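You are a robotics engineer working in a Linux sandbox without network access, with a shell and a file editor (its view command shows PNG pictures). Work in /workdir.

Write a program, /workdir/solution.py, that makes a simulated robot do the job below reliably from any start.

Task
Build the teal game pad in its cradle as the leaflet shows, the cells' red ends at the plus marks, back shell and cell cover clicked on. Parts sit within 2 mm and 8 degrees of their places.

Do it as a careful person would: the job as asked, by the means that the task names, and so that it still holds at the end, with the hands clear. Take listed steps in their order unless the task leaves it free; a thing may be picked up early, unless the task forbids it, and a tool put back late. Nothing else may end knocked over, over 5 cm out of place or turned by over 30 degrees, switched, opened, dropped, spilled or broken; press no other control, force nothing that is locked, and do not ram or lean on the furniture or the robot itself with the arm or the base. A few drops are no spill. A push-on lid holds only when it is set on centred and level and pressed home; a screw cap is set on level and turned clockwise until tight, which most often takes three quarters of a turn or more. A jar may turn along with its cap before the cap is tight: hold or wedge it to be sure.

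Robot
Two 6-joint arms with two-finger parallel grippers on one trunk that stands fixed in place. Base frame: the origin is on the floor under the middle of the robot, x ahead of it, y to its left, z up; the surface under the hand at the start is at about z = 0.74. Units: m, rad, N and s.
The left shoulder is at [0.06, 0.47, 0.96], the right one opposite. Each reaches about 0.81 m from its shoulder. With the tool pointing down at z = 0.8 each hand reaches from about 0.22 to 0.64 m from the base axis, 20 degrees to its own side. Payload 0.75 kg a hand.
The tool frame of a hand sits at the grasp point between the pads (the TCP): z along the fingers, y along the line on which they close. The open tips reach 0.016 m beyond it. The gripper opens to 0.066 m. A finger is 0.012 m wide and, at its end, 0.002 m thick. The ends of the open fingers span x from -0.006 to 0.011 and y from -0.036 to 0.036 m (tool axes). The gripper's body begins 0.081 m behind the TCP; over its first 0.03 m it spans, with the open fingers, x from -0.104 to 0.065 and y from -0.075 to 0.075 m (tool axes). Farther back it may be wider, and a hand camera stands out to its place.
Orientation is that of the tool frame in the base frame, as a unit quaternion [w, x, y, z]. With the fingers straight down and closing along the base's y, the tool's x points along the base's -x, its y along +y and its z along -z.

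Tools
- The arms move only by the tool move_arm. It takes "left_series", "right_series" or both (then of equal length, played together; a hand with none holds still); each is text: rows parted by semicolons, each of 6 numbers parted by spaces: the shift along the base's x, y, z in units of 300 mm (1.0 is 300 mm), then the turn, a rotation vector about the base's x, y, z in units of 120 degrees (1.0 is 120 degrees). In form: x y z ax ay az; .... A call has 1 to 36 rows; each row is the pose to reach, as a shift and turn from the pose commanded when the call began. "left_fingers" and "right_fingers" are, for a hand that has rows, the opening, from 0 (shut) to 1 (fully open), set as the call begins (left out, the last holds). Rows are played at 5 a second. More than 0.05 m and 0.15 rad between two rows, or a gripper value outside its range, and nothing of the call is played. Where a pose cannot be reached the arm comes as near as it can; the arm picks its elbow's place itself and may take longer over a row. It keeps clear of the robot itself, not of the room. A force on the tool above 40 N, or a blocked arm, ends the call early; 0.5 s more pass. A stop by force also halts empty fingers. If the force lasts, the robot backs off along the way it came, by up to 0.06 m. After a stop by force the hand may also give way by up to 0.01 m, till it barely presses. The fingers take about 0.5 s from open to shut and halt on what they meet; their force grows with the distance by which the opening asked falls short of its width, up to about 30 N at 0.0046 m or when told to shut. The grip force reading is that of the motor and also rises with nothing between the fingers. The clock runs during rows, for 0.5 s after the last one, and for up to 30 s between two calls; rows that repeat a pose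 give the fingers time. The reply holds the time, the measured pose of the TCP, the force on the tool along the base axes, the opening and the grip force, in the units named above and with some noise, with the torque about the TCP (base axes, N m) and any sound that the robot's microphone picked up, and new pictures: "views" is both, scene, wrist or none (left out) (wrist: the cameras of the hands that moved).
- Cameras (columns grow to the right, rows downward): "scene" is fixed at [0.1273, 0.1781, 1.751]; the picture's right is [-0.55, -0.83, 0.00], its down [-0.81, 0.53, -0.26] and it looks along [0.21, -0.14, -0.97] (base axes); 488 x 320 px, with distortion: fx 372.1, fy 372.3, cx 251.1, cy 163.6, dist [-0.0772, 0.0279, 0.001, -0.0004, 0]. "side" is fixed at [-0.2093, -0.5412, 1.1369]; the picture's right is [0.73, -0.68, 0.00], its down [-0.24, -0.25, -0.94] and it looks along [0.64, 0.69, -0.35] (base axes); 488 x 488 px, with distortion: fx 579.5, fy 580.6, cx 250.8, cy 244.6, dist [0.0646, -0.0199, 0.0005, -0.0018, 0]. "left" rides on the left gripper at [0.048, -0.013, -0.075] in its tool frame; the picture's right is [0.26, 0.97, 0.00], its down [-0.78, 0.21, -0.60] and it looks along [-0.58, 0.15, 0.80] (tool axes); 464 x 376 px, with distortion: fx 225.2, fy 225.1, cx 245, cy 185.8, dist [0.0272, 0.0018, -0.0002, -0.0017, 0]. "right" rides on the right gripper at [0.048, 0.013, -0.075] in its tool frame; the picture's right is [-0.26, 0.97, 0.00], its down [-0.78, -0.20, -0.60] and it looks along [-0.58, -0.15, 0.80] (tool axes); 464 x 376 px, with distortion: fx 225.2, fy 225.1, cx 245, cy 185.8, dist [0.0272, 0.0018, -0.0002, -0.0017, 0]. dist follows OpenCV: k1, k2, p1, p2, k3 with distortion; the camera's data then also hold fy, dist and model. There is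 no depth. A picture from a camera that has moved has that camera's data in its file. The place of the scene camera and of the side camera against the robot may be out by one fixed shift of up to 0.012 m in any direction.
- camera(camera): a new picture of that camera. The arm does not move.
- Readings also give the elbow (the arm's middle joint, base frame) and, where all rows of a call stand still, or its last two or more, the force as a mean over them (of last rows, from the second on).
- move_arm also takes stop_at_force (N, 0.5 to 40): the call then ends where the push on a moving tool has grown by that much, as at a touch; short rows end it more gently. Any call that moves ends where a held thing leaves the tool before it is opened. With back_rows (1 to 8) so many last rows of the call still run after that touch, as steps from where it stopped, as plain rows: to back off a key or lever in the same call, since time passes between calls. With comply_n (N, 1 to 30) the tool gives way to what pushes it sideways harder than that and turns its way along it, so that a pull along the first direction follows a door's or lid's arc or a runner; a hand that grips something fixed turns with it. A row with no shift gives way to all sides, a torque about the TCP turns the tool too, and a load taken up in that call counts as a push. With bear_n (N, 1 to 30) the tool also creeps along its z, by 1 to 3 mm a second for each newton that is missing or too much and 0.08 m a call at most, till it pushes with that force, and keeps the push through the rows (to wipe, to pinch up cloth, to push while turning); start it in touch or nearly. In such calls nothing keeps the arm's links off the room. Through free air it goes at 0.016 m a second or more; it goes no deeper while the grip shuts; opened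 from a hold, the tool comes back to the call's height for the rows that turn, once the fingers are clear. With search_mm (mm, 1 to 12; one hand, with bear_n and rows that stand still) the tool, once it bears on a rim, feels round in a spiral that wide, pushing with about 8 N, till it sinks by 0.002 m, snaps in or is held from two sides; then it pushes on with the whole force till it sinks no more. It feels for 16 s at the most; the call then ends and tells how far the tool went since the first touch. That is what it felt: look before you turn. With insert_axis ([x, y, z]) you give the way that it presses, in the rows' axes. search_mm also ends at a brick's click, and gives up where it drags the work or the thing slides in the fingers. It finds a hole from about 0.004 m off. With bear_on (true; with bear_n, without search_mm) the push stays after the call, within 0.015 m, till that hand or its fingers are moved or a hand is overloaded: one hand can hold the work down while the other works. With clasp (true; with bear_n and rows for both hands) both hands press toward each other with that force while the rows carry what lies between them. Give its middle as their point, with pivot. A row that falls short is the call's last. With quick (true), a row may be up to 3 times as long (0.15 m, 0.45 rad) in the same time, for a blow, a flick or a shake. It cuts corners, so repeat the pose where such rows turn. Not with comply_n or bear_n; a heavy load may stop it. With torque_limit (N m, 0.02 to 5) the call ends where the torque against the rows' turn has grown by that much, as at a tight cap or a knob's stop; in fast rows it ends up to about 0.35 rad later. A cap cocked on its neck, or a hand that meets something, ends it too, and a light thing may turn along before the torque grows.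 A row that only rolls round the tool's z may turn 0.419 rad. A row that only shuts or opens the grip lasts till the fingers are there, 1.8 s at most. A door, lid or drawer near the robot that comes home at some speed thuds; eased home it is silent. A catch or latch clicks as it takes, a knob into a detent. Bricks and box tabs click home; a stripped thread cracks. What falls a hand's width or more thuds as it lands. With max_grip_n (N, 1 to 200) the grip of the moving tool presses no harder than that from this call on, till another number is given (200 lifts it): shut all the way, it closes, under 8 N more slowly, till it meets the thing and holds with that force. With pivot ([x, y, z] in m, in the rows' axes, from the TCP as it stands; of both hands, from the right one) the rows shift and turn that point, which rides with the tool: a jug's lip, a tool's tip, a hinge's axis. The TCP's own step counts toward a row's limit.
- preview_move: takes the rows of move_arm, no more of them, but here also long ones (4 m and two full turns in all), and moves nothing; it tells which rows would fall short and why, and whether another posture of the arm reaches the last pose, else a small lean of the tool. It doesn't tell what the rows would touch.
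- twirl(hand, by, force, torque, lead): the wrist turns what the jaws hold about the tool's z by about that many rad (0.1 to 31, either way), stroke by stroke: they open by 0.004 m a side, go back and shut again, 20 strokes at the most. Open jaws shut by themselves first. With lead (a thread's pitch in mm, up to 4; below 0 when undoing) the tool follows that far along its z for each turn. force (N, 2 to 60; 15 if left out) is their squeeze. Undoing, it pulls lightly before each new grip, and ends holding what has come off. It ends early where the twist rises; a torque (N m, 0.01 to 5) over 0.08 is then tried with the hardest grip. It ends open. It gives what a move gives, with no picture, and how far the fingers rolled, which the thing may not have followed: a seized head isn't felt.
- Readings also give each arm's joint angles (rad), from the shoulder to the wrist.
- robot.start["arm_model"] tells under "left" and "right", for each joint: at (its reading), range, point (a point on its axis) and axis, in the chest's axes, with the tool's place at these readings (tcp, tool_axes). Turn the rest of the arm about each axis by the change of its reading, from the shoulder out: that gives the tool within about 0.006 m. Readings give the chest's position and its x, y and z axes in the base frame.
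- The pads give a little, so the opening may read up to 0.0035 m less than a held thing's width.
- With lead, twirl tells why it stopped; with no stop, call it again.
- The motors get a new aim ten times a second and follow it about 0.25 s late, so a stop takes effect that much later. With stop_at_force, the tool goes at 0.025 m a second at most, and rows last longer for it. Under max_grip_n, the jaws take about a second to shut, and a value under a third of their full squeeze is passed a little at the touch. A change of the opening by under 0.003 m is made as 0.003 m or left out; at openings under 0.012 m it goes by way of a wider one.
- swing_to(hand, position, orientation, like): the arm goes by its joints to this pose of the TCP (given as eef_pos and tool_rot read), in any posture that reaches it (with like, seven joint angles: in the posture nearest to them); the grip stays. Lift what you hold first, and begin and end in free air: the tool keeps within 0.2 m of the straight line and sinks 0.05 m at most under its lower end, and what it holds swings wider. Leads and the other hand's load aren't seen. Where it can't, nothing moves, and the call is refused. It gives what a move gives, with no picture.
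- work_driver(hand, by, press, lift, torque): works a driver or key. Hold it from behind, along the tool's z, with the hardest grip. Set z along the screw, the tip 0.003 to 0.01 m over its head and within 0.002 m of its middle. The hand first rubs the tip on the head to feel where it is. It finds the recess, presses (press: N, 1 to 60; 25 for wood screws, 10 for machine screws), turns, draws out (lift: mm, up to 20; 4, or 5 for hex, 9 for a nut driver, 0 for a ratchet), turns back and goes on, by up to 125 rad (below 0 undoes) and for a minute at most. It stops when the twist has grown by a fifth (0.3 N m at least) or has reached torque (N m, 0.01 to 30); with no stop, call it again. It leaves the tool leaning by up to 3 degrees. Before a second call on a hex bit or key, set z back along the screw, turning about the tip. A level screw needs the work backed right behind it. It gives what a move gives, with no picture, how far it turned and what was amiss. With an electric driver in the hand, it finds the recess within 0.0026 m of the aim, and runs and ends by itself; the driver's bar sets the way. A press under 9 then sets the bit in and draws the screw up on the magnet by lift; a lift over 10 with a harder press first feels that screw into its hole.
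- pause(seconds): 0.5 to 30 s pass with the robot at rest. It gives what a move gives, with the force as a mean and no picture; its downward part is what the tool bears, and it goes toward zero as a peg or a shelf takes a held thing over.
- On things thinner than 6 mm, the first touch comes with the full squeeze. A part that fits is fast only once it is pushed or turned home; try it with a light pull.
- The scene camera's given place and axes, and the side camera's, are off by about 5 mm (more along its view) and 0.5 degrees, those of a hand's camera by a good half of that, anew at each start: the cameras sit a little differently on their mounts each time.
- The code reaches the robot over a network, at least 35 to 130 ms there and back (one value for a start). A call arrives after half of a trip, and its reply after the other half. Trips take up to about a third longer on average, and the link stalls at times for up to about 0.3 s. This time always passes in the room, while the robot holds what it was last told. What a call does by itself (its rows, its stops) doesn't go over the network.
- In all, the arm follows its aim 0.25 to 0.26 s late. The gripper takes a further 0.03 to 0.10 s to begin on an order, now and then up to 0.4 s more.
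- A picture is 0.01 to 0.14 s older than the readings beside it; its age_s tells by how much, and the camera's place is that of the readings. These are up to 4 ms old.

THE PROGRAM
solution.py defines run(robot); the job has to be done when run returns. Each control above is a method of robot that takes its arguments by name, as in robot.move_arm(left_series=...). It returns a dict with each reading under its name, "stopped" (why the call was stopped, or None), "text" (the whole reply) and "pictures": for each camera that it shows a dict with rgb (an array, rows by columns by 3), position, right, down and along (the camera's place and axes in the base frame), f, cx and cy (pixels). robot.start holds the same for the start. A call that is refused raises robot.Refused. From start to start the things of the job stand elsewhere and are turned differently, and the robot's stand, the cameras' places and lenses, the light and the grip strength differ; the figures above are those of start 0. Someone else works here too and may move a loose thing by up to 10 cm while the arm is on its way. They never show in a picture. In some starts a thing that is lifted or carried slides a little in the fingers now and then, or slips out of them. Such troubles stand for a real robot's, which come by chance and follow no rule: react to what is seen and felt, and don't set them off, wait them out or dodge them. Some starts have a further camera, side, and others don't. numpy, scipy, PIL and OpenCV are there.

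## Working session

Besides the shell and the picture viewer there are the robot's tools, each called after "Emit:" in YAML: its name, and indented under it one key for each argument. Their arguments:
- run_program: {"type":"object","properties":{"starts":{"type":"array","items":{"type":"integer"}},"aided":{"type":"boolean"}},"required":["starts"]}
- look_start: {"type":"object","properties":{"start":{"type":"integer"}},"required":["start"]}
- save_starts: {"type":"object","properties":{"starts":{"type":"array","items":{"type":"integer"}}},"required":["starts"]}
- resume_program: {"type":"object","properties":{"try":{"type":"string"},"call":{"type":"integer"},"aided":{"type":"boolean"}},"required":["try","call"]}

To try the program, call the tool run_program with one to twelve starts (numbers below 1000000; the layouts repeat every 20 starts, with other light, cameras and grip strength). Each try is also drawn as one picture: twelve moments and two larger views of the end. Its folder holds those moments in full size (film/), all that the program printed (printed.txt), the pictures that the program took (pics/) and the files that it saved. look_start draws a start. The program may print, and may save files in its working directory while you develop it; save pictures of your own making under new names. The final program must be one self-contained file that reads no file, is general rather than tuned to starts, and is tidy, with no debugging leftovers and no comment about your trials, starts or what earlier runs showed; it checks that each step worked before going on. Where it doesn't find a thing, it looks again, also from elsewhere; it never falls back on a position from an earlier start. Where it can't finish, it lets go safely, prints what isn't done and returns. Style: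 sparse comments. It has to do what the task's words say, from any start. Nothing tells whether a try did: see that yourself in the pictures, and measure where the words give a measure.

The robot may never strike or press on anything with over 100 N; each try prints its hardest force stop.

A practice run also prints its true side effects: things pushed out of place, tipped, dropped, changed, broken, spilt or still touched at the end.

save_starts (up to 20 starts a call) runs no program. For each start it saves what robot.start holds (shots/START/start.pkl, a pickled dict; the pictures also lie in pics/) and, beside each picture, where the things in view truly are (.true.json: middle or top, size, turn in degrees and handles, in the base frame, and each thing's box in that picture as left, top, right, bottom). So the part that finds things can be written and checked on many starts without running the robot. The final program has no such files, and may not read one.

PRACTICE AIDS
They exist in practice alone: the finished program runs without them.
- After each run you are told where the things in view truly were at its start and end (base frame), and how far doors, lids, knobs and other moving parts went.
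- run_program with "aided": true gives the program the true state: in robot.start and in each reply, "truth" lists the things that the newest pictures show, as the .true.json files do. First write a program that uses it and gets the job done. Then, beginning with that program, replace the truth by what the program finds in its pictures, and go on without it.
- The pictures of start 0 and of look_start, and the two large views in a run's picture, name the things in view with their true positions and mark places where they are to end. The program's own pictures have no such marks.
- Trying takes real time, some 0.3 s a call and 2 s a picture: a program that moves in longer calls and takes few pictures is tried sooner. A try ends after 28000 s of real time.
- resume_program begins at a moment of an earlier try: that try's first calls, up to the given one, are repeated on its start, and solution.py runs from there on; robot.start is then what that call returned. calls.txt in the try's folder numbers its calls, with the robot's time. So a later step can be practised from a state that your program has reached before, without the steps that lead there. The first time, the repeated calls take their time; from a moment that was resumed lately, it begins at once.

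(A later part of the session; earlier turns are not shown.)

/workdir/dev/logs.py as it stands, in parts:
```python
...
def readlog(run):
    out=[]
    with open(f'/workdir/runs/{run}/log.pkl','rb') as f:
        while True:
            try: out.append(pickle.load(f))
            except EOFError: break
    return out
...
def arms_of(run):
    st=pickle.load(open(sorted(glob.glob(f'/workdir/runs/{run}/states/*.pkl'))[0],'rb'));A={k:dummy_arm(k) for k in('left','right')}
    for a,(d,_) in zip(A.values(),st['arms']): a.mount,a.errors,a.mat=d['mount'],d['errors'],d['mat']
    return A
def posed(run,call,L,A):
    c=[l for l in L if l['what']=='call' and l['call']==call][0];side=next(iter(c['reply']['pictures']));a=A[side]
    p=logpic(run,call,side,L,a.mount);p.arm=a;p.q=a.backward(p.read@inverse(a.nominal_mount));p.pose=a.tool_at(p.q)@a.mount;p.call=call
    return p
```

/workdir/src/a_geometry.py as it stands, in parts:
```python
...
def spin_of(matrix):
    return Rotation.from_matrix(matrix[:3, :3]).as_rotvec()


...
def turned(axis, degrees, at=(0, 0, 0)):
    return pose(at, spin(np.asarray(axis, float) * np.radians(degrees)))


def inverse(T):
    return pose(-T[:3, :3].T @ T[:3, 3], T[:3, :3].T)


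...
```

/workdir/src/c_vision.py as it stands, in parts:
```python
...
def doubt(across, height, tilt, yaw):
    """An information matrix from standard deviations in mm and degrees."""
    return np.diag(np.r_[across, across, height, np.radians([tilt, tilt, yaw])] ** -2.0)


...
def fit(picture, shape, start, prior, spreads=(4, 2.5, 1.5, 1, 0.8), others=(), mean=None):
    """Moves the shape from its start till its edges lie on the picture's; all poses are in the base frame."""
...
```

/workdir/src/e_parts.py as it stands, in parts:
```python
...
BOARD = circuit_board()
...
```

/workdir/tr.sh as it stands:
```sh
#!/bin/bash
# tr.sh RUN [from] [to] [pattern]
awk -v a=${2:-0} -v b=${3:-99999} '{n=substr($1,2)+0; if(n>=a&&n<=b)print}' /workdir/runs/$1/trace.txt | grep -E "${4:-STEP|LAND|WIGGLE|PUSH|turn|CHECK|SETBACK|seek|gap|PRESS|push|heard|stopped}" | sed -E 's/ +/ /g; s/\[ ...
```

View /workdir/tmp/a.png

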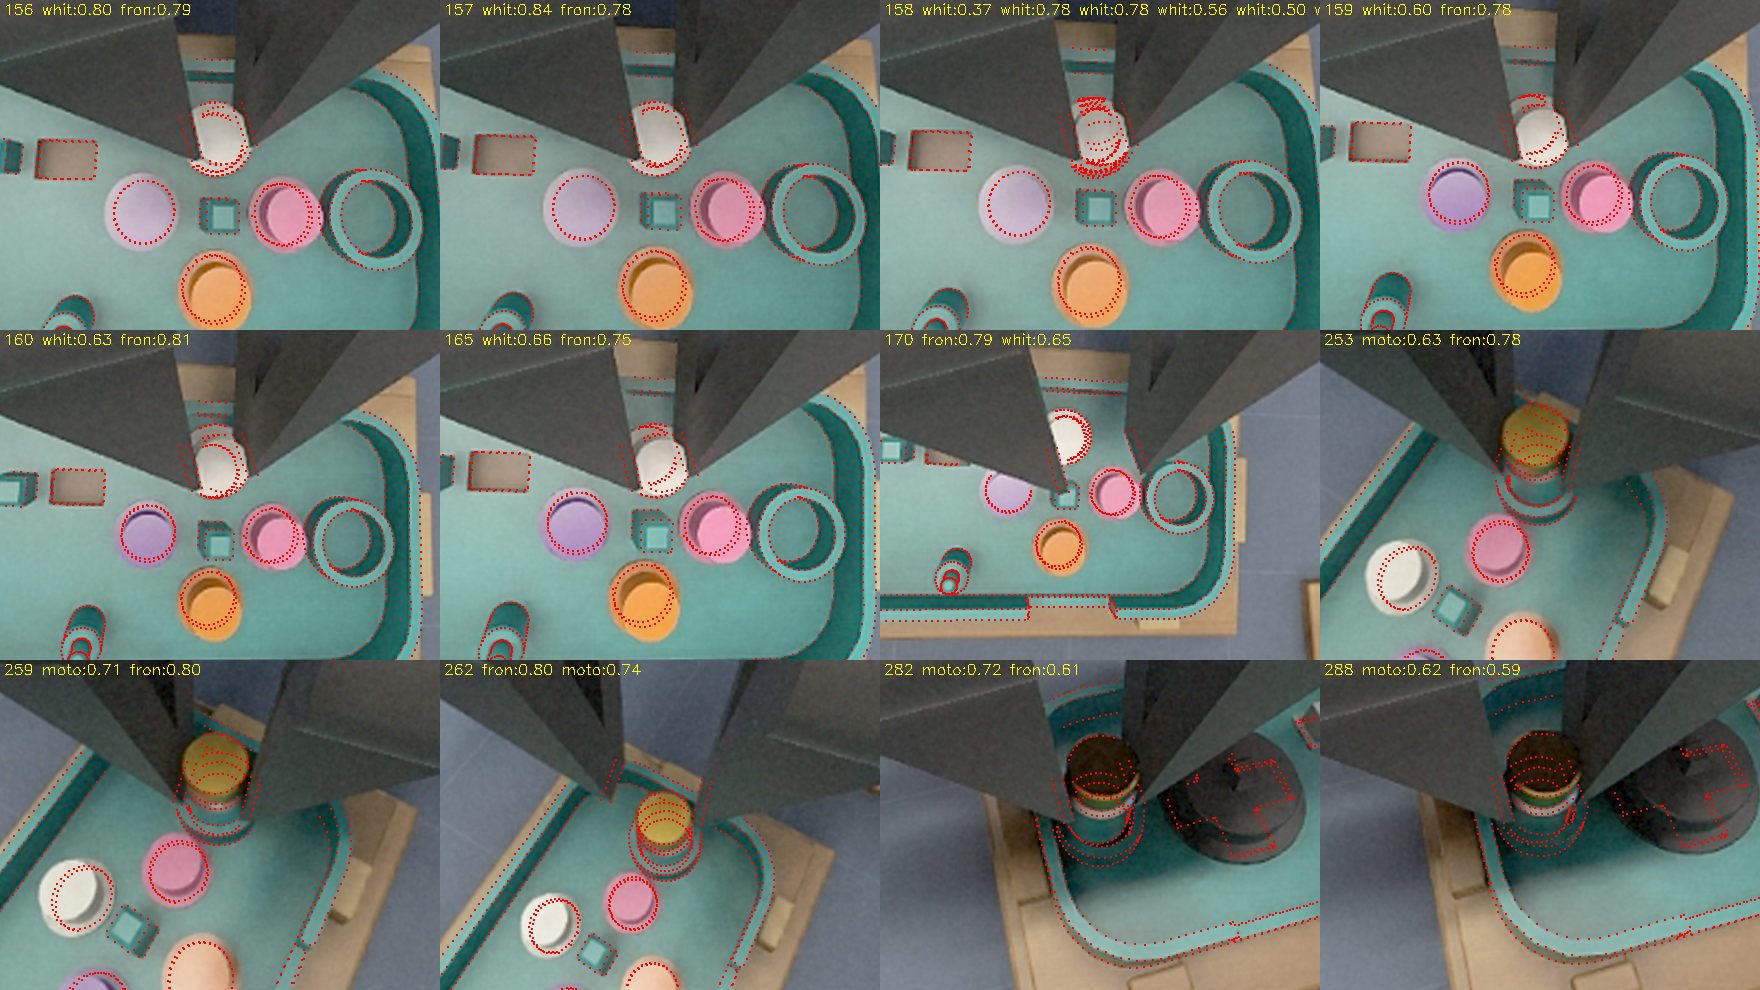

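```bash
cd /workdir && W=120 ./tr.sh 021_start44 291 484 | grep -v gap; python dev/show.py 021_start44 "[510,514,516,519,524,527,528,529,545]" "s=1.25,full=True,cols=3,gam=.6,only='board'"
```

```text
[291] CHECK motor 0.71 49 [0.02 -0.12 -0.62 0.83 0.92 0.]
[291] STEP shoulder key right 10.43 relay lean 5.0 6.0 [551.37 -327.42 745.67] width 31.7 True
[308] STEP shoulder key left 6.99 seat lean 18.0 17.88 [313.43 49.34 747.1] width 31.7 True
[332] LAND shoulder key [-0.38 -0.63 9.64 0.06 0.07 0.02] [-13.27 1.46 1.7]
[333] WIGGLE shoulder key [1. -1.49 8.11 -0.21 0.18 0.08] [15.06 -0.28 -0.8]
[334] LAND shoulder key [1.93 0.68 7.9 -0.18 -1.06 0.3] [12.94 -0.25 -2.3]
[335] WIGGLE shoulder key [-0.4 -0.44 4.67 -0.03 -0.06 -0.2] [9.18 -0.98 -2.9]
[336] LAND shoulder key [0.34 -0.8 3.63 -0.15 0.01 0.19] [-15.85 -0.34 2.1]
[337] WIGGLE shoulder key [0.05 -1.03 0.94 -0.26 0.39 0.16] [14.85 -0.21 -1.9]
[340] CHECK shoulder key 0.35 149 [-0.49 0.98 -0.51 0.22 0.53 3.55]
[340] STEP shoulder key right 6.38 seat lean 17.68 18.07 [326.64 -384.51 746.3] width 31.7 True
[353] LAND shoulder key [0.59 0.87 8.78 0.33 0.02 -0.11] [-9.04 -0.37 1.6]
[354] LAND shoulder key [1.44 1.14 7.84 0.29 -0.4 -0.07] [-1.86 0.49 7.]
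[355] WIGGLE shoulder key [0.19 1.38 3.74 0.04 -0.38 -0.06] [6. 2.08 -2.4]
[356] LAND shoulder key [1.09 1.39 4.12 0.13 4.36 -0.16] [-18.14 0.54 3.7]
[357] WIGGLE shoulder key [1.41 0.77 3.14 0.08 0.54 0.06] [-7.9 -0.75 -1.5]
[358] WIGGLE shoulder key [0.64 0.13 2.46 0.28 0.89 -0.1] [-9.42 -1.66 2.7]
[363] LAND shoulder key [1. 0.89 12.1 0.25 -0.43 0.03] [-4.6 -0.12 5.7]
[364] WIGGLE shoulder key [0.08 -0.45 10.75 -0.02 -0.51 -0.04] [-8.52 -0.98 -0.4]
[365] LAND shoulder key [-0.41 -0.29 6.84 -0.17 -0.33 0.24] [-7.66 0.4 1.5]
[366] LAND shoulder key [-0.03 -0.16 4.41 -0.01 -0.64 -0.1] [-7.05 -0.71 1.8]
[367] WIGGLE shoulder key [0.49 -0.28 5.81 0.14 -0.37 -0.14] [2.27 1.58 0.]
[368] WIGGLE shoulder key [0.54 -0.08 3.45 -0.03 -0.21 -0.13] [-10.81 -2.14 3.2]
[369] LAND shoulder key [1.12 0.17 2.66 0.11 0.03 0.04] [1.58 1.27 12.2]
[370] WIGGLE shoulder key [0.61 0.24 3.34 0.03 0.33 -0.24] [1.54 0.35 -0.9]
[371] SETBACK the shoulder key slid in the fingers
[377] STEP shoulder key right 6.57 seat lean 12.0 12.12 [351.93 -151.28 747.1] width 31.7 True
[388] LAND shoulder key [-2.61 -1.71 8.68 -0.27 0.67 0.04] [-12.42 -0.93 -0.1]
[389] LAND shoulder key [0.4 -1.06 8.16 0.02 -0.02 0.12] [1.11 0.47 7.1]
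[390] WIGGLE shoulder key [-1.4 -0.52 8.36 -0.39 0.88 -0.14] [-3.79 -0.86 -2.]
[391] WIGGLE shoulder key [-0.82 -1.81 8.2 0.14 -0.04 0.28] [-7.89 -0.88 1.4]
[396] LAND shoulder key [0.66 -0.94 8.2 0.01 -0.05 -0.02] [-3.71 -0.93 4.7]
[397] LAND shoulder key [1.31 -0.99 7.02 0.1 -0.58 0.05] [10.06 -0.3 9.4]
[398] WIGGLE shoulder key [-0.55 0.7 1.77 -0.17 -0.11 -0.26] [3.79 0.72 -2.6]
[399] LAND shoulder key [-0.98 0.96 -0.21 0.04 -0.23 -0.6] [-3.37 -0.56 2.2]
[402] CHECK shoulder key 0.7 153 [0.62 -0.46 1.58 -4.25 0.85 -0.3]
[402] STEP square pad left 4.98 seat lean 12.31 11.73 [524.5 248.08 756.27] width 42 True
[414] LAND square pad [3.14 1.14 4.28 -0.25 -0.44 0.05] [-12.29 -0.72 2.]
[415] WIGGLE square pad [1.53 0.44 4.2 -0.11 0.17 0.04] [4.33 -0.53 -1.7]
[416] WIGGLE square pad [0.54 -0.55 3.07 0.16 0.15 -0.02] [-11.93 -0.93 2.3]
[421] LAND square pad [-0.31 -0.23 2.03 0.14 -0.02 0.2] [-0.3 0.7 2.1]
[422] LAND square pad [-0.03 -0.1 0.26 0.16 -0.05 0.2] [0.56 0.16 5.1]
[425] CHECK square pad 0.96 367 [-0.14 -0.31 0.62 0.47 0.4 0.18]
[425] STEP square pad left 8.31 relay lean 0.13 0.0 [529.69 182.44 755.31] width 42 True
[437] STEP square pad right 4.4 seat lean 6.0 6.24 [324.73 59.76 741.95] width 42 True
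[450] LAND square pad [-0. 0.38 -0.01 -0.14 -0.09 -0.04] [0.63 -0.92 6.8]
[453] CHECK square pad 0.89 345 [0.22 -0.68 0.02 0.29 0.32 -0.17]
[453] STEP narrow pad left 2.75 seat lean 23.82 23.67 [532.94 130.42 756.23] width 15.1 True
[478] LAND narrow pad [-0.76 0.54 3.72 0.13 0.35 0.05] [-7.49 -1.26 3.4]
[479] WIGGLE narrow pad [0.58 -0.31 2.43 -0.29 -0.11 0.16] [-7.87 -0.94 -0.1]
[480] LAND narrow pad [0.34 0.01 1.29 -0.16 -0.17 0.17] [-5.11 -1.7 1.2]
[481] WIGGLE narrow pad [0.71 -0.09 0.35 -0.13 -0.18 0.08] [-3.1 -0.26 1.]
[484] CHECK narrow pad 0.97 188 [0.58 0.3 0.24 -1.64 0.05 0.08]
[484] STEP board left 9.3 relay lean 26.33 24.0 [643.68 211.09 753.93] width 56.2 True
```

View /workdir/tmp/a.png

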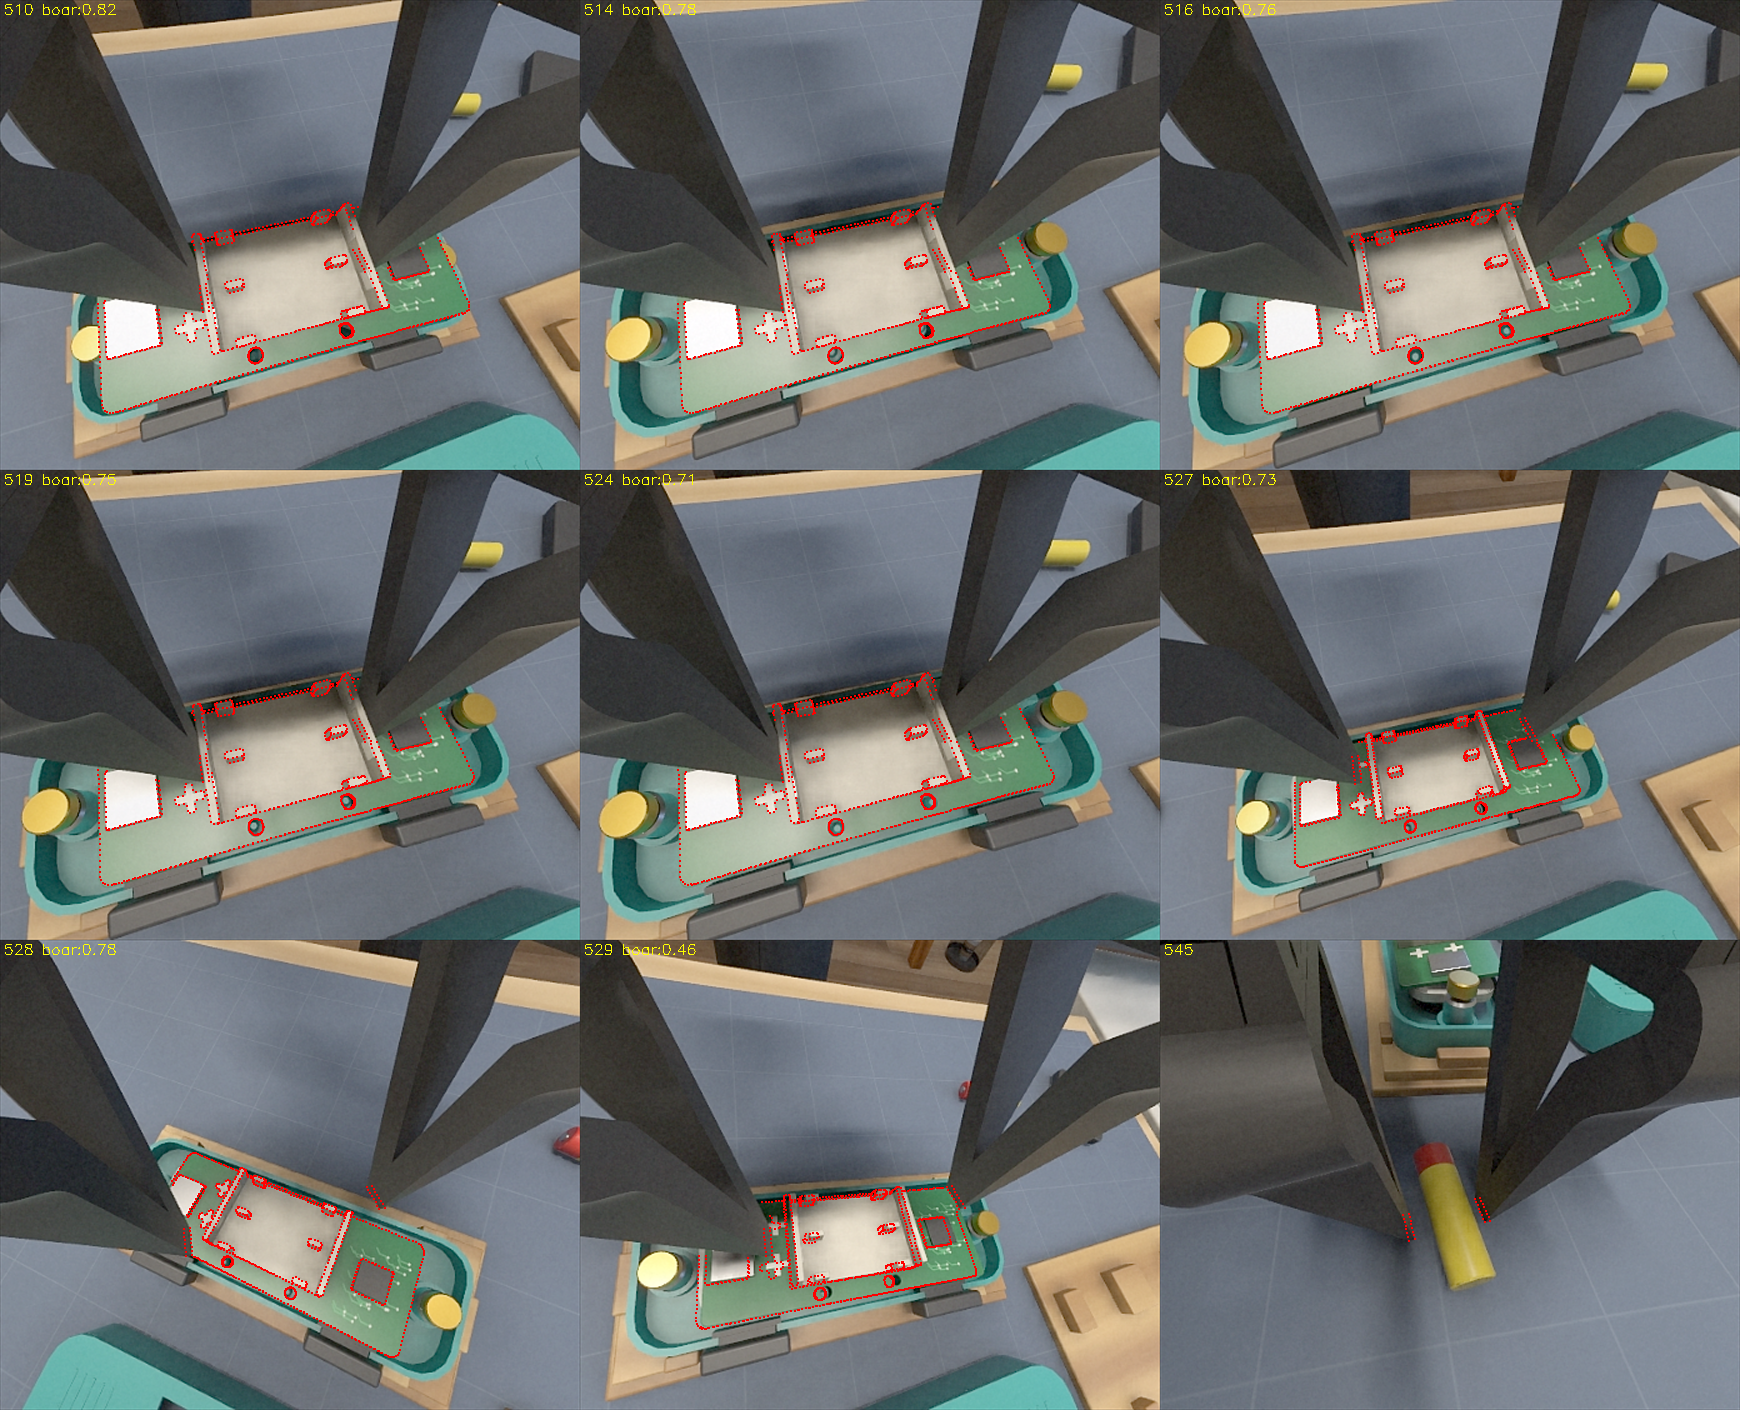

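```bash
cd /workdir && W=120 ./tr.sh 021_start45 0 9999 | grep -E "shoulder|SETB" | grep -v gap; echo; W=120 ./tr.sh 021_start313 0 9999 | grep -E "shoulder|SETB|gap" | tail -32
```

```text
[293] STEP shoulder key right 9.68 relay lean 5.24 6.0 [425.69 -260.46 746.4] width 31.7 True
[304] STEP shoulder key left 6.32 seat lean 18.0 17.92 [313.7 18.66 747.1] width 31.7 True
[320] LAND shoulder key [1.79 0.06 11.54 -0.33 -0.64 -0.49] [4.48 -2.48 11.7]
[321] WIGGLE shoulder key [2.12 -0.05 11.79 -0.35 0.65 0.31] [11.51 -0.84 -1.4]
[322] WIGGLE shoulder key [1.87 2.93 11.45 -0.1 -1.24 0.54] [4.24 -0.36 10.5]
[327] LAND shoulder key [0.84 0.41 8.42 -0.15 -0.14 0.19] [-10.81 0.68 1.8]
[328] LAND shoulder key [-0.85 -0.02 3.62 0.06 0.24 -0.17] [3.11 -0.05 1.1]
[329] LAND shoulder key [-0.64 0.4 2.59 0.22 0.05 -0.11] [-10.4 -0.17 5.7]
[330] WIGGLE shoulder key [0.59 0.19 2.87 -0.38 0.04 0.05] [11.2 -2.39 -1.2]
[331] WIGGLE shoulder key [0.72 0.67 2.57 0.13 -0.33 0.15] [2.87 -1.68 11.]
[336] LAND shoulder key [0.38 0.43 10.62 0.09 -0.63 -0.16] [2.12 -0.04 8.7]
[337] WIGGLE shoulder key [0.52 -0.15 6.62 -0.09 -0.01 0.07] [9.12 -0.09 -2.8]
[338] LAND shoulder key [-0.23 0.22 3.21 0.08 0.17 0.05] [-7.34 0.98 -0.4]
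[339] LAND shoulder key [-0.11 0.06 1.59 0.15 -0.41 0.03] [-6.07 0.67 7.]
[340] WIGGLE shoulder key [1.52 -0.89 1.71 -0.24 -0.18 0.1] [10.94 -1.11 0.5]
[341] WIGGLE shoulder key [1.54 -0.54 1.6 0.03 -0.48 0.08] [-3.47 -0.15 8.]
[344] CHECK shoulder key 0.62 121 [0.16 -1.21 0.73 -5.31 0.13 0.2]
[345] CHECK shoulder key 0.66 136 [0.07 0.62 1.94 1.79 -0.29 0.43]
[346] CHECK shoulder key 0.75 167 [-1.04 -0.63 1.74 -0.54 0.25 0.39]
[346] SETBACK the shoulder key does not sit right
[346] STEP shoulder key right 10.12 relay lean 2.07 0.0 [377.4 -321.25 745.79] width 31.7 True
[358] STEP shoulder key left 5.95 seat lean 24.0 24.1 [312.79 18.35 747.1] width 31.7 True
[378] LAND shoulder key [3.88 0.84 18.79 -0.52 -1.04 -0.33] [-0.98 0.86 12.6]
[379] WIGGLE shoulder key [1.24 -0.06 19.05 -0.4 0.3 0.33] [7.12 -1.32 1.6]
[380] WIGGLE shoulder key [1.38 -0.95 17.93 -0.56 -0.03 -0.33] [7.33 -1.39 5.5]
[385] LAND shoulder key [1.85 0.51 14.28 -0.27 -0.27 -0.53] [-4.88 0.15 6.9]
[386] WIGGLE shoulder key [0.45 -1.76 15.2 -0.47 0.21 0.46] [9.88 -1.29 0.6]
[387] WIGGLE shoulder key [1.46 -0.55 14.89 -0.43 -0.44 0.19] [7.88 -2.39 5.1]
[392] LAND shoulder key [1.35 0.25 14.96 -0.37 -0.99 0.14] [-1.83 0.31 9.4]
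[393] WIGGLE shoulder key [2.17 1.08 16.57 -0.49 -0.24 0.62] [8.13 -0.2 0.9]
[394] WIGGLE shoulder key [1.47 -0.41 15.6 -0.5 -0.6 -0.37] [5. -1.28 4.2]
[399] LAND shoulder key [3.63 1.79 14.93 -0.6 -0.74 -0.98] [-3.81 0.63 10.8]
[400] WIGGLE shoulder key [3.4 -1.86 14.89 -0.44 -0.22 -0.24] [9.39 -1.07 -0.1]
[401] WIGGLE shoulder key [2.17 -1.54 14.53 -0.12 -0.17 -0.18] [8.88 -1.98 3.]
[401] SETBACK the shoulder key does not go in
[408] STEP shoulder key left 6.35 seat lean 18.0 18.03 [318.24 157.43 747.1] width 31.7 True
[419] LAND shoulder key [4.02 0.55 13.01 -0.73 -1.16 -0.27] [6.98 -1.04 9.7]
[420] WIGGLE shoulder key [1.73 0.4 13.04 -0.46 -0.73 0.17] [10.1 -0.95 -0.8]
[421] WIGGLE shoulder key [0.97 1.68 12.39 -0.25 -0.59 0.35] [-1.91 0.24 5.3]
[426] LAND shoulder key [4.84 5.43 18.36 -0.25 -0.47 -0.81] [5.9 1.81 13.3]
[427] WIGGLE shoulder key [0.55 1.19 20.32 -0.25 -2.64 0.85] [4.97 0.91 -0.2]
[428] WIGGLE shoulder key [1.03 2. 19.54 -0.02 1.42 0.37] [-1.83 0.74 5.5]
[429] SETBACK the shoulder key slid in the fingers
[435] STEP shoulder key left 7.48 seat lean 24.0 23.94 [318.05 156.79 747.1] width 31.7 True
[446] LAND shoulder key [1.84 0.43 15.6 -0.53 -0.19 0.53] [-9.25 0.65 6.7]
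[447] WIGGLE shoulder key [0.62 -0.56 16.19 -0.35 0.14 0.6] [6.77 -0.96 -0.5]
[448] WIGGLE shoulder key [1.49 -0.35 15.66 -0.36 -0.11 0.01] [5.99 -1.16 2.5]
[453] LAND shoulder key [2.38 0.2 15.52 -0.13 -0.64 -0.19] [-0.72 -0.7 8.7]
[454] WIGGLE shoulder key [1.57 0.26 15.98 -0.4 -0.31 0.32] [8.76 -0.85 0.9]
[455] WIGGLE shoulder key [-0.2 -0.42 15.5 -0.12 -0.04 0.03] [7.81 -2.18 2.5]
[460] LAND shoulder key [1.11 -1.32 15.66 -0.37 -0.15 0.59] [-6.43 0.46 7.8]
[461] WIGGLE shoulder key [1.42 -0.64 16.03 -0.06 -0.23 0.19] [7.69 -1.33 0.6]
[462] WIGGLE shoulder key [0.98 -1.47 15.7 -0.04 -0.19 0.25] [7.11 -1.75 3.]
[463] SETBACK the shoulder key slid in the fingers

[62] gap 12.3 13.6 31.1 miss [1. -0.9 -0.7 0.38 0.13 0.17]
[88] gap 12.3 13.6 31.2 miss [-0.53 -1.19 -0.52 0.25 -0.08 0.25]
[107] STEP shoulder key right 10.71 relay lean 11.73 12.0 [451.95 -294.85 746.38] width 31.7 True
[120] gap 31.1 31.7 17.4 miss [1.09 -0.37 -0.11 -0.01 -0.17 -0.02]
[127] STEP shoulder key left 7.0 seat lean 24.0 23.81 [366.31 49. 747.1] width 31.7 True
[145] gap 31.1 31.7 17.8 miss [-0.7 -1.93 1.41 0.48 0.06 -0.47]
[151] LAND shoulder key [1.36 0.14 10.7 -0.04 -0.38 -0.06] [-2.75 -0.85 5.9]
[152] WIGGLE shoulder key [3.56 -0.24 10.1 -0.43 -0.07 0.14] [1.03 0.79 -2.5]
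[153] WIGGLE shoulder key [2.46 1.55 -1.06 -0.05 2.62 0.09] [4.29 0.64 -0.3]
[156] CHECK shoulder key 0.23 105 [0.27 0.32 0.04 -1.86 0.69 0.39]
[157] CHECK shoulder key 0.34 160 [0.16 -0.34 0.41 0.15 0.11 -0.21]
[175] seek shoulder key 999 0.44@[300. 208. 749.] up0.48 0.42@[295. -327. 748.] up0.26
[175] STEP shoulder key left 46.32 relay lean 19.58 42.0 [300.08 208.07 749.05] width 31.7 False
[179] seek shoulder key 60 0.18@[335. 225. 746.] up-0.12 0.08@[296. 167. 747.] up1.00
[185] seek shoulder key 170 0.07@[284. 180. 748.] up0.01 0.00@[258. 97. 747.] up1.00
[202] seek shoulder key 999 0.47@[609. 84. 744.] up-0.04 0.45@[606. 83. 735.] up-0.04
[202] STEP shoulder key left 52.26 relay lean 38.48 54.0 [608.54 84.33 743.84] width 31.7 False
[206] seek shoulder key 60 0.41@[608. 85. 746.] up1.00 0.37@[639. 39. 765.] up-0.39
[212] seek shoulder key 170 0.42@[608. 82. 737.] up-0.02 0.31@[776. 87. 743.] up-0.19
[229] seek shoulder key 999 0.40@[608. 84. 746.] up1.00 0.33@[560. -391. 749.] up0.23
[229] STEP shoulder key left inf seat lean 0.28 0.18 [608.14 83.85 746.23] width 31.7 False
[233] seek shoulder key 60 0.47@[611. 83. 743.] up-0.47 0.27@[639. 37. 764.] up-0.68
[233] STEP shoulder key left inf seat lean 118.18 0.18 [611.22 82.78 743.36] width 31.7 True
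[233] SETBACK the shoulder key cannot be reached
[236] seek shoulder key 60 0.49@[611. 83. 744.] up-0.44 0.00@[638. 22. 746.] up1.00
[236] STEP shoulder key left inf seat lean 115.81 0.18 [610.91 83.38 743.68] width 31.7 True
[236] SETBACK the shoulder key cannot be reached
[239] seek shoulder key 60 0.37@[610. 83. 748.] up-0.44 0.29@[608. 82. 735.] up-0.01
[248] seek shoulder key 170 0.39@[608. 82. 737.] up-0.01 0.29@[773. 93. 749.] up-0.24
[265] seek shoulder key 999 0.47@[608. 83. 736.] up0.04 0.43@[299. 170. 749.] up0.36
[265] STEP shoulder key left 70.46 relay lean 33.83 54.0 [607.51 82.98 735.7] width 31.7 False
```

```bash
cd /workdir && python dev/show.py 021_start45 "[319,320,329,331,341,344,345,346]" "s=2.6,half=(85,65),cols=4,gam=.5,only='shou',on=True" && cp tmp/a.png tmp/b.png;  python dev/show.py 021_start313 "[146,150,151,152,153,155,156,157]" "s=2.6,half=(85,65),cols=4,gam=.5,only='shou'"; python -c "
import cv2,numpy as np
a,b=cv2.imread('/workdir/tmp/b.png'),cv2.imread('/workdir/tmp/a.png')
cv2.imwrite('/workdir/tmp/c.png',np.vstack([a,b]))"
```

```text
(no output)
```

View /workdir/tmp/c.png

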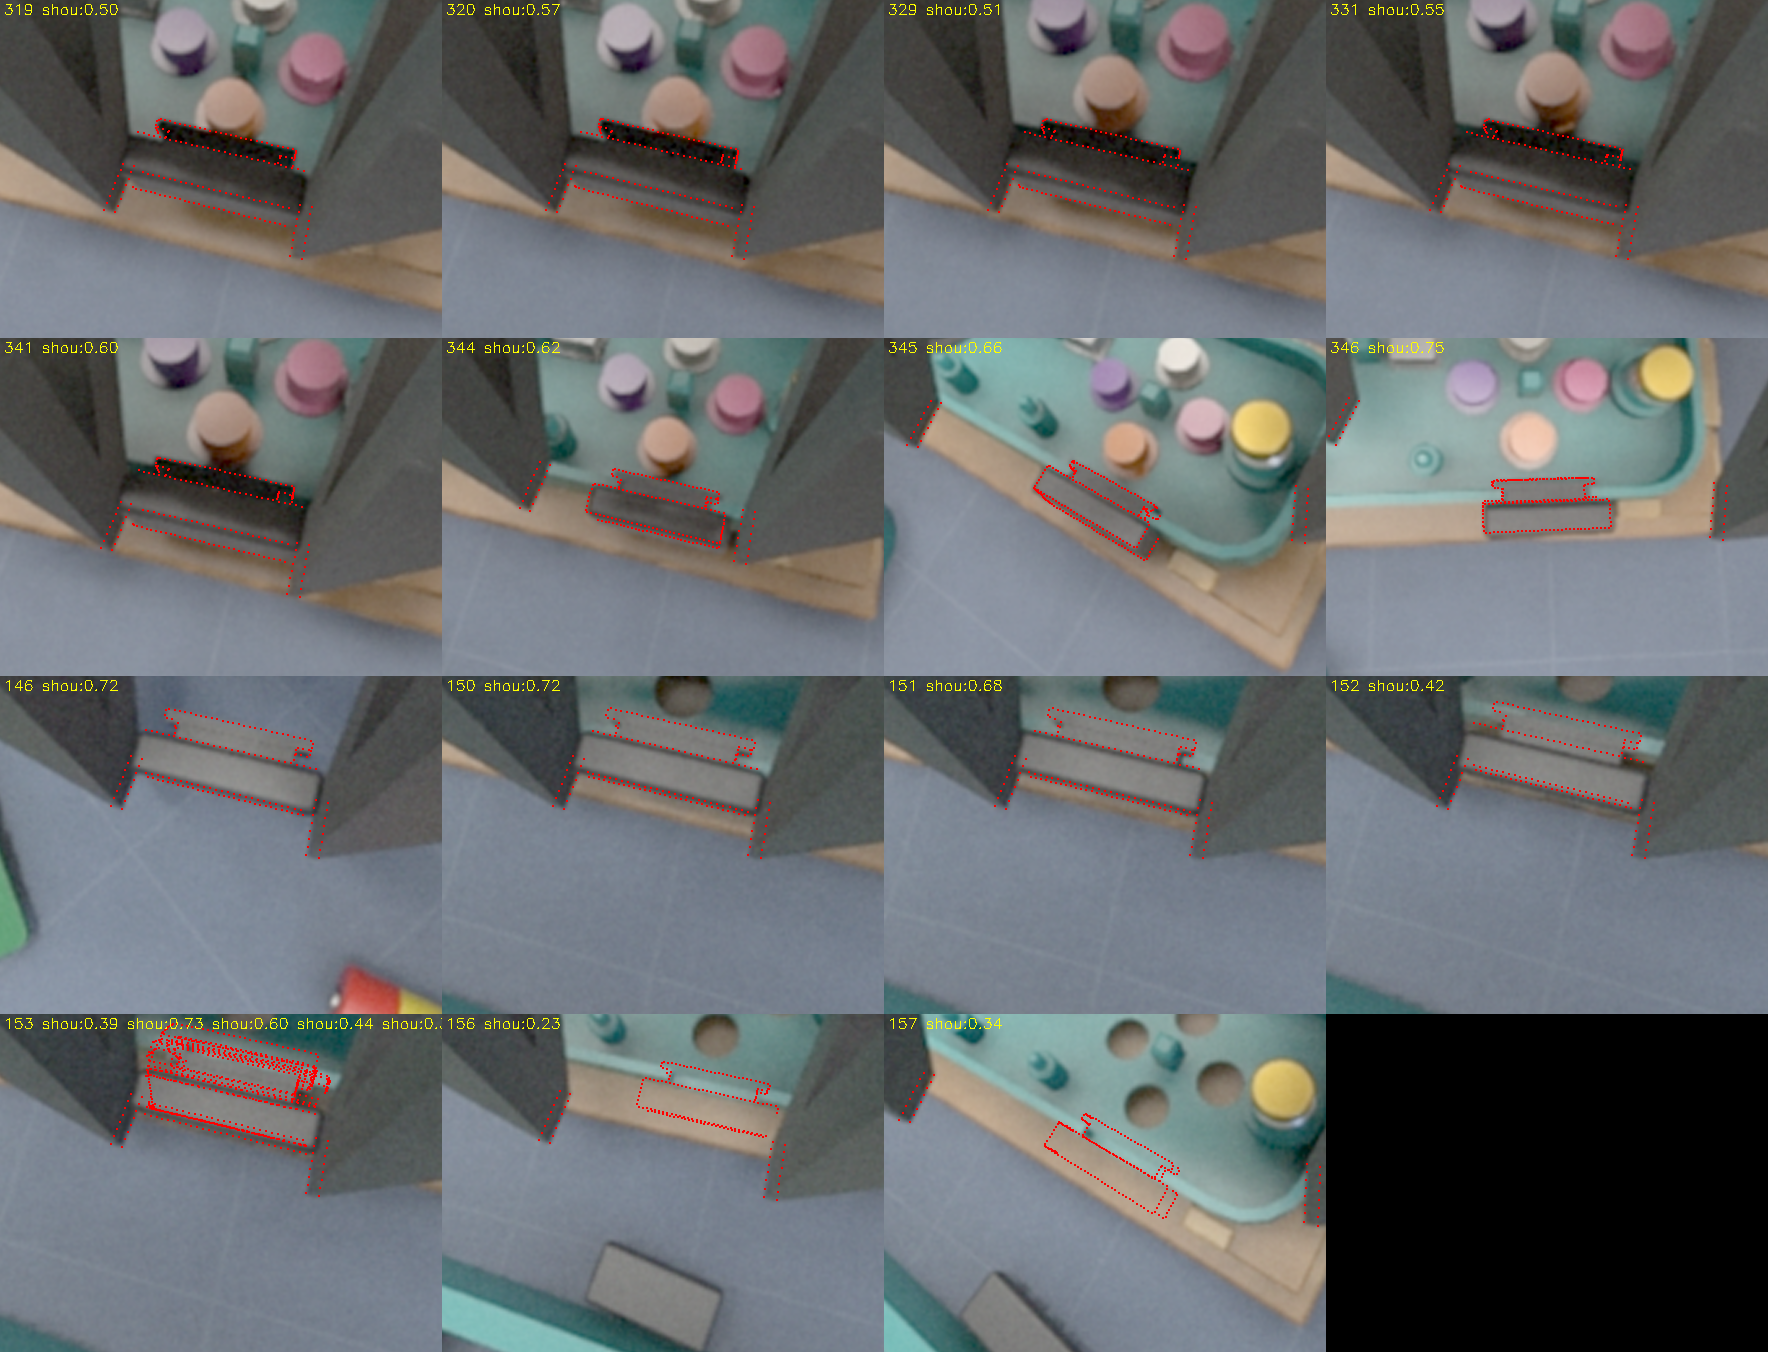

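```bash
cd /workdir && cat > dev/t53.py <<'E'
exec(open('/workdir/dev/logs.py').read())
run='021_start44';L=readlog(run);A=arms_of(run)
for c in (510,513,514,515,516,517,519,523,524):
    p=posed(run,c,L,A);S=[l for l in L if l['what']=='sight' and l['call']==c]
    B=[l for l in S if l['kind']=='board'][0]['pose'];F=[l for l in S if l['kind']=='front shell'][0]['pose']
    out=[]
    for t in (0,4,8):
        s=fit(p,BOARD.shape,B@turned(X,t,(0,0,0)),doubt(3,3,10,3),(3,2,1.5,1,.8,.8))
        d=inverse(F)@s.pose
        out.append(f"{s.support:.2f} {d[:3,3].round(1)} {np.degrees(spin_of(d)).round(1)}")
    print(c,*out,sep=' | ')
E
python dev/t53.py; W=130 ./tr.sh 021_start43 346 392 'see|miss|gap|held' | head -50;  for s in 302 304; do W=110 ./tr.sh 021_start$s 0 999 'shoulder'; done
```

```text
510 | 0.82 [-0.7 -0.6 40.5] [-0.2 -0.6  0.1] | 0.81 [-0.7 -0.6 40.5] [-0.2 -0.6  0.1] | 0.81 [-0.7 -0.6 40.5] [-0.2 -0.6  0.1]
513 | 0.75 [ 0.2  0.5 20.2] [-0.2  0.5 -0.3] | 0.76 [ 0.2  0.5 20.2] [-0.2  0.5 -0.3] | 0.76 [ 0.2  0.5 20.2] [-0.1  0.5 -0.3]
514 | 0.77 [-0.7  1.4 18.8] [ 0.6  0.1 -0.1] | 0.78 [-0.7  1.4 18.7] [ 0.7  0.1 -0.1] | 0.78 [-0.7  1.4 18.7] [ 0.7  0.1 -0.1]
515 | 0.73 [ 1.2  2.4 18. ] [0.1 0.5 0.1] | 0.73 [ 1.2  2.4 18.1] [0.1 0.5 0.1] | 0.73 [ 1.2  2.4 18.1] [0.  0.5 0. ]
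516 | 0.75 [ 0.5 -0.2 16.6] [ 0.1  0.  -0.2] | 0.75 [ 0.5 -0.2 16.5] [ 0.1  0.  -0.2] | 0.75 [ 0.5 -0.2 16.5] [ 0.1  0.  -0.2]
517 | 0.79 [-0.2  1.  16.4] [ 1.3  0.5 -0.1] | 0.79 [-0.2  1.  16.4] [ 1.3  0.5 -0.1] | 0.79 [-0.2  1.  16.4] [ 1.4  0.5 -0.1]
519 | 0.75 [ 0.2  0.5 16.8] [0.6 0.5 0.1] | 0.73 [ 0.2  0.5 16.8] [0.6 0.6 0.1] | 0.75 [ 0.2  0.5 16.7] [0.7 0.6 0.1]
523 | 0.73 [ 1.1  0.2 19.9] [ 0.1 -0.4 -0.1] | 0.73 [ 1.1  0.2 19.9] [ 0.1 -0.4 -0.1] | 0.73 [ 1.1  0.2 19.9] [ 0.1 -0.4 -0.1]
524 | 0.70 [ 1.  -0.6 14. ] [-0.3 -0.  -0.1] | 0.70 [ 1.  -0.6 14. ] [-0.2 -0.  -0.1] | 0.70 [ 1.  -0.6 14. ] [-0.2 -0.  -0.1]
[348] see 0.8 343 [-0.24 -0.09 -0.53 0.4 -0.79 0.15]
[349] see 0.8 339 [-0.19 -0.28 -0.12 -0.02 -0.04 -0.04]
[350] see 0.79 327 [-0.07 0.07 0.11 -0. -0.07 0.05]
[351] see 0.76 322 [-0.09 0.26 -0.13 -0.08 0.04 -0.1]
[351] miss [0.5 -1.38 1.36 0. -0. -0.]
[352] see 0.8 354 [0.4 -0.32 0.37 0.1 -0.06 0.06]
[353] see 0.79 333 [-0.16 0. -0.31 -0. 0.06 0.02]
[354] see 0.79 329 [-0.13 0.2 0.13 -0.01 -0.08 0.04]
[355] see 0.74 316 [0.07 -0.13 0.14 -0.15 0.29 -0.11]
[355] miss [0.42 0.73 -1.79 -0. 0. -0.]
[356] see 0.79 341 [0.07 0.07 0.02 0.17 -0.22 0.1]
[357] see 0.81 332 [1.8 -0.12 -0.67 0.01 -0.44 0.16]
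[358] see 0.79 332 [-2. 0.06 0.28 -0.01 0.32 -0.14]
[359] see 0.75 332 [0.04 -0.05 0.5 -0.05 1.35 -0.36]
[359] miss [0.65 2.24 -2.36 0.02 -0.01 -0.01]
[360] see 0.79 341 [0.22 -0.2 -0.12 0.02 -1.3 0.37]
[361] see 0.79 331 [-0.03 0.15 -0.31 0.01 0.02 -0.04]
[362] see 0.8 328 [-0.29 -0.02 -0.05 -0.09 -0.06 -0.]
[363] see 0.76 338 [-0.09 0.5 0.35 0.22 2.89 -0.44]
[363] miss [0.29 4. -2.79 0.04 -0.01 -0.02]
[364] gap 39.4 37.6 18.5 miss [0.29 4. -2.79 2.14 -0.74 -0.91]
[370] seek board 60 0.75@[570. 259. 757.] up0.98
[371] see 0.79 346 [-0.36 -0.49 -0.02 0.37 0.39 0.27]
[372] see 0.79 332 [0.04 0.27 0.05 0.07 0.06 0.01]
[373] see 0.79 331 [-0.33 -0.3 -0.53 0.02 0.07 -0.02]
[374] see 0.76 324 [0.05 0.09 0.34 -0.14 0.04 -0.05]
[374] miss [0.73 -2.16 1.09 0.01 -0. 0.]
[375] see 0.8 345 [0.32 -0.3 0.21 0.08 -0.11 0.05]
[376] see 0.8 336 [-0.27 -0.01 -0.27 -0.08 -0.02 -0.]
[377] see 0.79 328 [-0.02 0.17 -0.07 0.09 -0.03 0.02]
[378] see 0.75 319 [0.4 0.1 0.19 -0.11 -0.03 -0.05]
[378] miss [-0.47 -2.04 0.63 0. -0. 0.01]
[379] see 0.79 346 [-0.25 -0.24 0. 0.01 -0.02 0.04]
[380] see 0.79 331 [-0.22 0.08 -0.24 0.05 0.02 0.02]
[381] see 0.77 334 [0.19 0.29 0.1 0.09 0.16 -0.03]
[382] see 0.77 323 [-0.26 0.03 0.45 -0.15 -0.09 -0.02]
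[382] miss [0.83 -2.64 0.89 0. 0. -0.01]
[383] see 0.81 351 [0.3 -0.36 -0.19 0.04 -0.05 0.04]
[384] see 0.79 328 [-0.29 0.29 -0.78 0.07 0.1 0.]
[385] see 0.77 332 [0.26 -0.04 0.78 0.04 -0.04 0.01]
[386] see 0.75 320 [-0.07 -0.03 0.11 -0.16 0.09 -0.05]
[387] gap 36.9 37.6 18.2 miss [0.29 -1.37 0.49 0.13 -0.3 -0.]
[388] held 0.78 590 [0.36 -0.49 -0.2 0.85 0.12 0.87]
[389] held 0.75 589 [0.08 -0.06 -0.08 0.14 0.09 -0.03]
[390] held 0.72 588 [-0.01 0.04 0.01 -0.02 -0.01 0.]
[391] held 0.7 590 [-0.01 0.05 -0.01 -0.12 -0.02 0.08]
[392] held 0.72 584 [-0.06 -0. 0.03 0.04 -0.12 -0.02]
[49] found shoulder key 0.73*@[370 151 746] 0.68*@[449 -91 746]
[101] STEP shoulder key left 4.63 seat lean 5.4 5.84 [370.41 151.05 745.55] width 31.7 True
[109] ERR shoulder key [-2.23 1.25 30.19 0.08 0.85 -0.02] [-8.06 0.4 1.1]
[110] ERR shoulder key [1.71 -0.55 19.86 0. -0.38 0.13] [4.15 -0.43 1.7]
[111] ERR shoulder key [-0.15 -0.42 14.64 -0.28 0.42 -0.05] [-3.33 -0.71 1.5]
[112] ERR shoulder key [0.06 0.33 12.5 0.07 -0.18 -0.] [5.23 0.62 0.8]
[113] LAND shoulder key [-0.82 -1. 9.56 -0.18 0.55 -0.06] [-4.43 -0.33 2.8]
[114] WIGGLE shoulder key [0.54 1.14 6.88 -0.32 0.31 0.16] [13.33 -0.15 -1.4]
[115] LAND shoulder key [0.54 0.99 6.28 -0.05 -0.05 0.13] [8.42 0.56 -0.1]
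[116] WIGGLE shoulder key [0.91 0.45 3.77 -0.24 0.44 -0.05] [5.06 -0.57 -2.3]
[117] LAND shoulder key [0.97 0.66 2.33 -0.36 -0.02 -0.09] [12.52 1.13 -2.3]
[118] WIGGLE shoulder key [0.41 1.17 -0.03 -0.26 0.04 0.14] [11.32 -0.4 -2.3]
[121] CHECK shoulder key 0.71 211 [0.42 0.52 0.76 -2.23 -0.47 -0.61]
[121] STEP shoulder key right 12.21 seat lean 29.38 30.0 [448.97 -90.6 745.71] width 31.7 True
[130] ERR shoulder key [-0.23 3.01 31.93 0.18 0.34 0.05] [3.13 0.47 1.3]
[131] ERR shoulder key [0.93 -0.28 19.05 0.05 -0.3 0.28] [2.87 -1.01 0.9]
[132] ERR shoulder key [-2.07 -0.49 13.82 -0.11 0.13 -0.22] [3.92 1.08 1.5]
[133] ERR shoulder key [-1.14 0.22 11.37 -0.11 0.09 -0.05] [-10.14 -0.89 1.9]
[134] LAND shoulder key [0.11 0.15 8.26 -0.1 -0.02 -0.11] [-9.75 -1.75 1.1]
[135] LAND shoulder key [1.09 0.15 8.35 0.16 -0.09 -0.09] [-5.62 -0.89 6.5]
[136] WIGGLE shoulder key [2.2 0.37 8. 0.36 -0.28 0.12] [-10.75 -2.28 3.9]
[137] WIGGLE shoulder key [4.78 -0.76 8.23 0.06 -0.39 0.25] [-11.36 -1.2 4.1]
[138] ERR shoulder key [-0.37 1.23 24.36 -0.21 0.19 -0.27] [12.07 1.32 -2.4]
[139] ERR shoulder key [0.58 -0.39 20.01 0.51 -0.07 -0.11] [10.68 2.21 -2.8]
[140] ERR shoulder key [-0.19 0.72 14.27 -0.1 0.1 0.09] [-9.59 -1.19 1.4]
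[141] ERR shoulder key [0.96 -0.01 11.33 0.13 -0.23 0.22] [3.2 0.68 2.3]
[142] LAND shoulder key [-0.76 -0.36 7.52 0.12 -0.17 -0.26] [2.4 1.98 7.2]
[143] LAND shoulder key [0.61 -0.4 3.83 0.03 0.15 -0.22] [-11.1 -2.2 1.3]
[144] LAND shoulder key [0.21 -0.48 -0.34 0.09 -0.18 0.11] [4.48 0.64 2.1]
[147] CHECK shoulder key 0.74 147 [0.05 -0.03 -1.31 1.37 -0.95 0.06]
[49] found shoulder key 0.69*@[549 -329 745] 0.65*@[324 -385 746]
[99] STEP shoulder key right 10.64 relay lean 5.11 6.0 [549.24 -329.09 745.3] width 31.7 True
[111] STEP shoulder key left 7.22 seat lean 18.0 17.87 [316.2 43.91 747.1] width 31.7 True
[123] ERR shoulder key [-0.62 -1.78 31.98 0.49 0.12 0.33] [-3.54 -0.24 2.]
[124] ERR shoulder key [0.6 -0.84 19.62 0.17 -0.87 -0.34] [3.6 -0.68 3.1]
[125] ERR shoulder key [-0.27 -0.09 16.43 0.02 0.39 -0.19] [-13.65 0.22 0.6]
[126] ERR shoulder key [0.19 0.19 11.41 0.12 -1.12 -0.19] [5.37 -0.2 0.8]
[127] LAND shoulder key [-0.71 -0.6 8.26 -0.2 0.65 -0.04] [-12.39 -1.21 1.3]
[128] LAND shoulder key [-0.61 -0.35 1.39 -0.03 0.1 0.08] [3.18 0.18 0.7]
[129] LAND shoulder key [0.01 -0.95 -0.6 -0.13 -0.53 0.03] [0.64 0.35 1.7]
[132] CHECK shoulder key 0.68 116 [0.13 -1.49 0.73 -6.44 -0.25 0.18]
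[133] CHECK shoulder key 0.79 158 [0.33 0.07 -0.63 1.8 2.14 -0.09]
[133] STEP shoulder key right 6.37 seat lean 17.87 18.03 [323.69 -385.26 746.03] width 31.7 True
[142] ERR shoulder key [1.69 -0.17 33.41 -0.25 -0.22 -0.04] [2.33 0.03 2.1]
[143] ERR shoulder key [0.28 0.4 19.64 0. -0.06 0.06] [3.09 0.69 1.7]
[144] ERR shoulder key [-0.31 -0.34 15.74 0.02 -0.16 0.03] [2.63 1.52 2.1]
[145] ERR shoulder key [0.02 0.6 11.18 0.21 0.27 -0.37] [-9.02 -0.94 0.9]
[146] LAND shoulder key [-0.53 -0.24 6.43 -0.04 0.42 0.11] [3.75 -0.06 2.1]
[147] LAND shoulder key [0.06 -0.45 2.83 -0.07 0.2 0.04] [3.18 0.2 2.5]
[148] LAND shoulder key [-0.07 -0.23 1.15 -0.16 0.16 0.01] [0.73 1.23 5.7]
[151] CHECK shoulder key 0.66 121 [0.16 0.3 0.08 0.53 -1.17 0.12]
```

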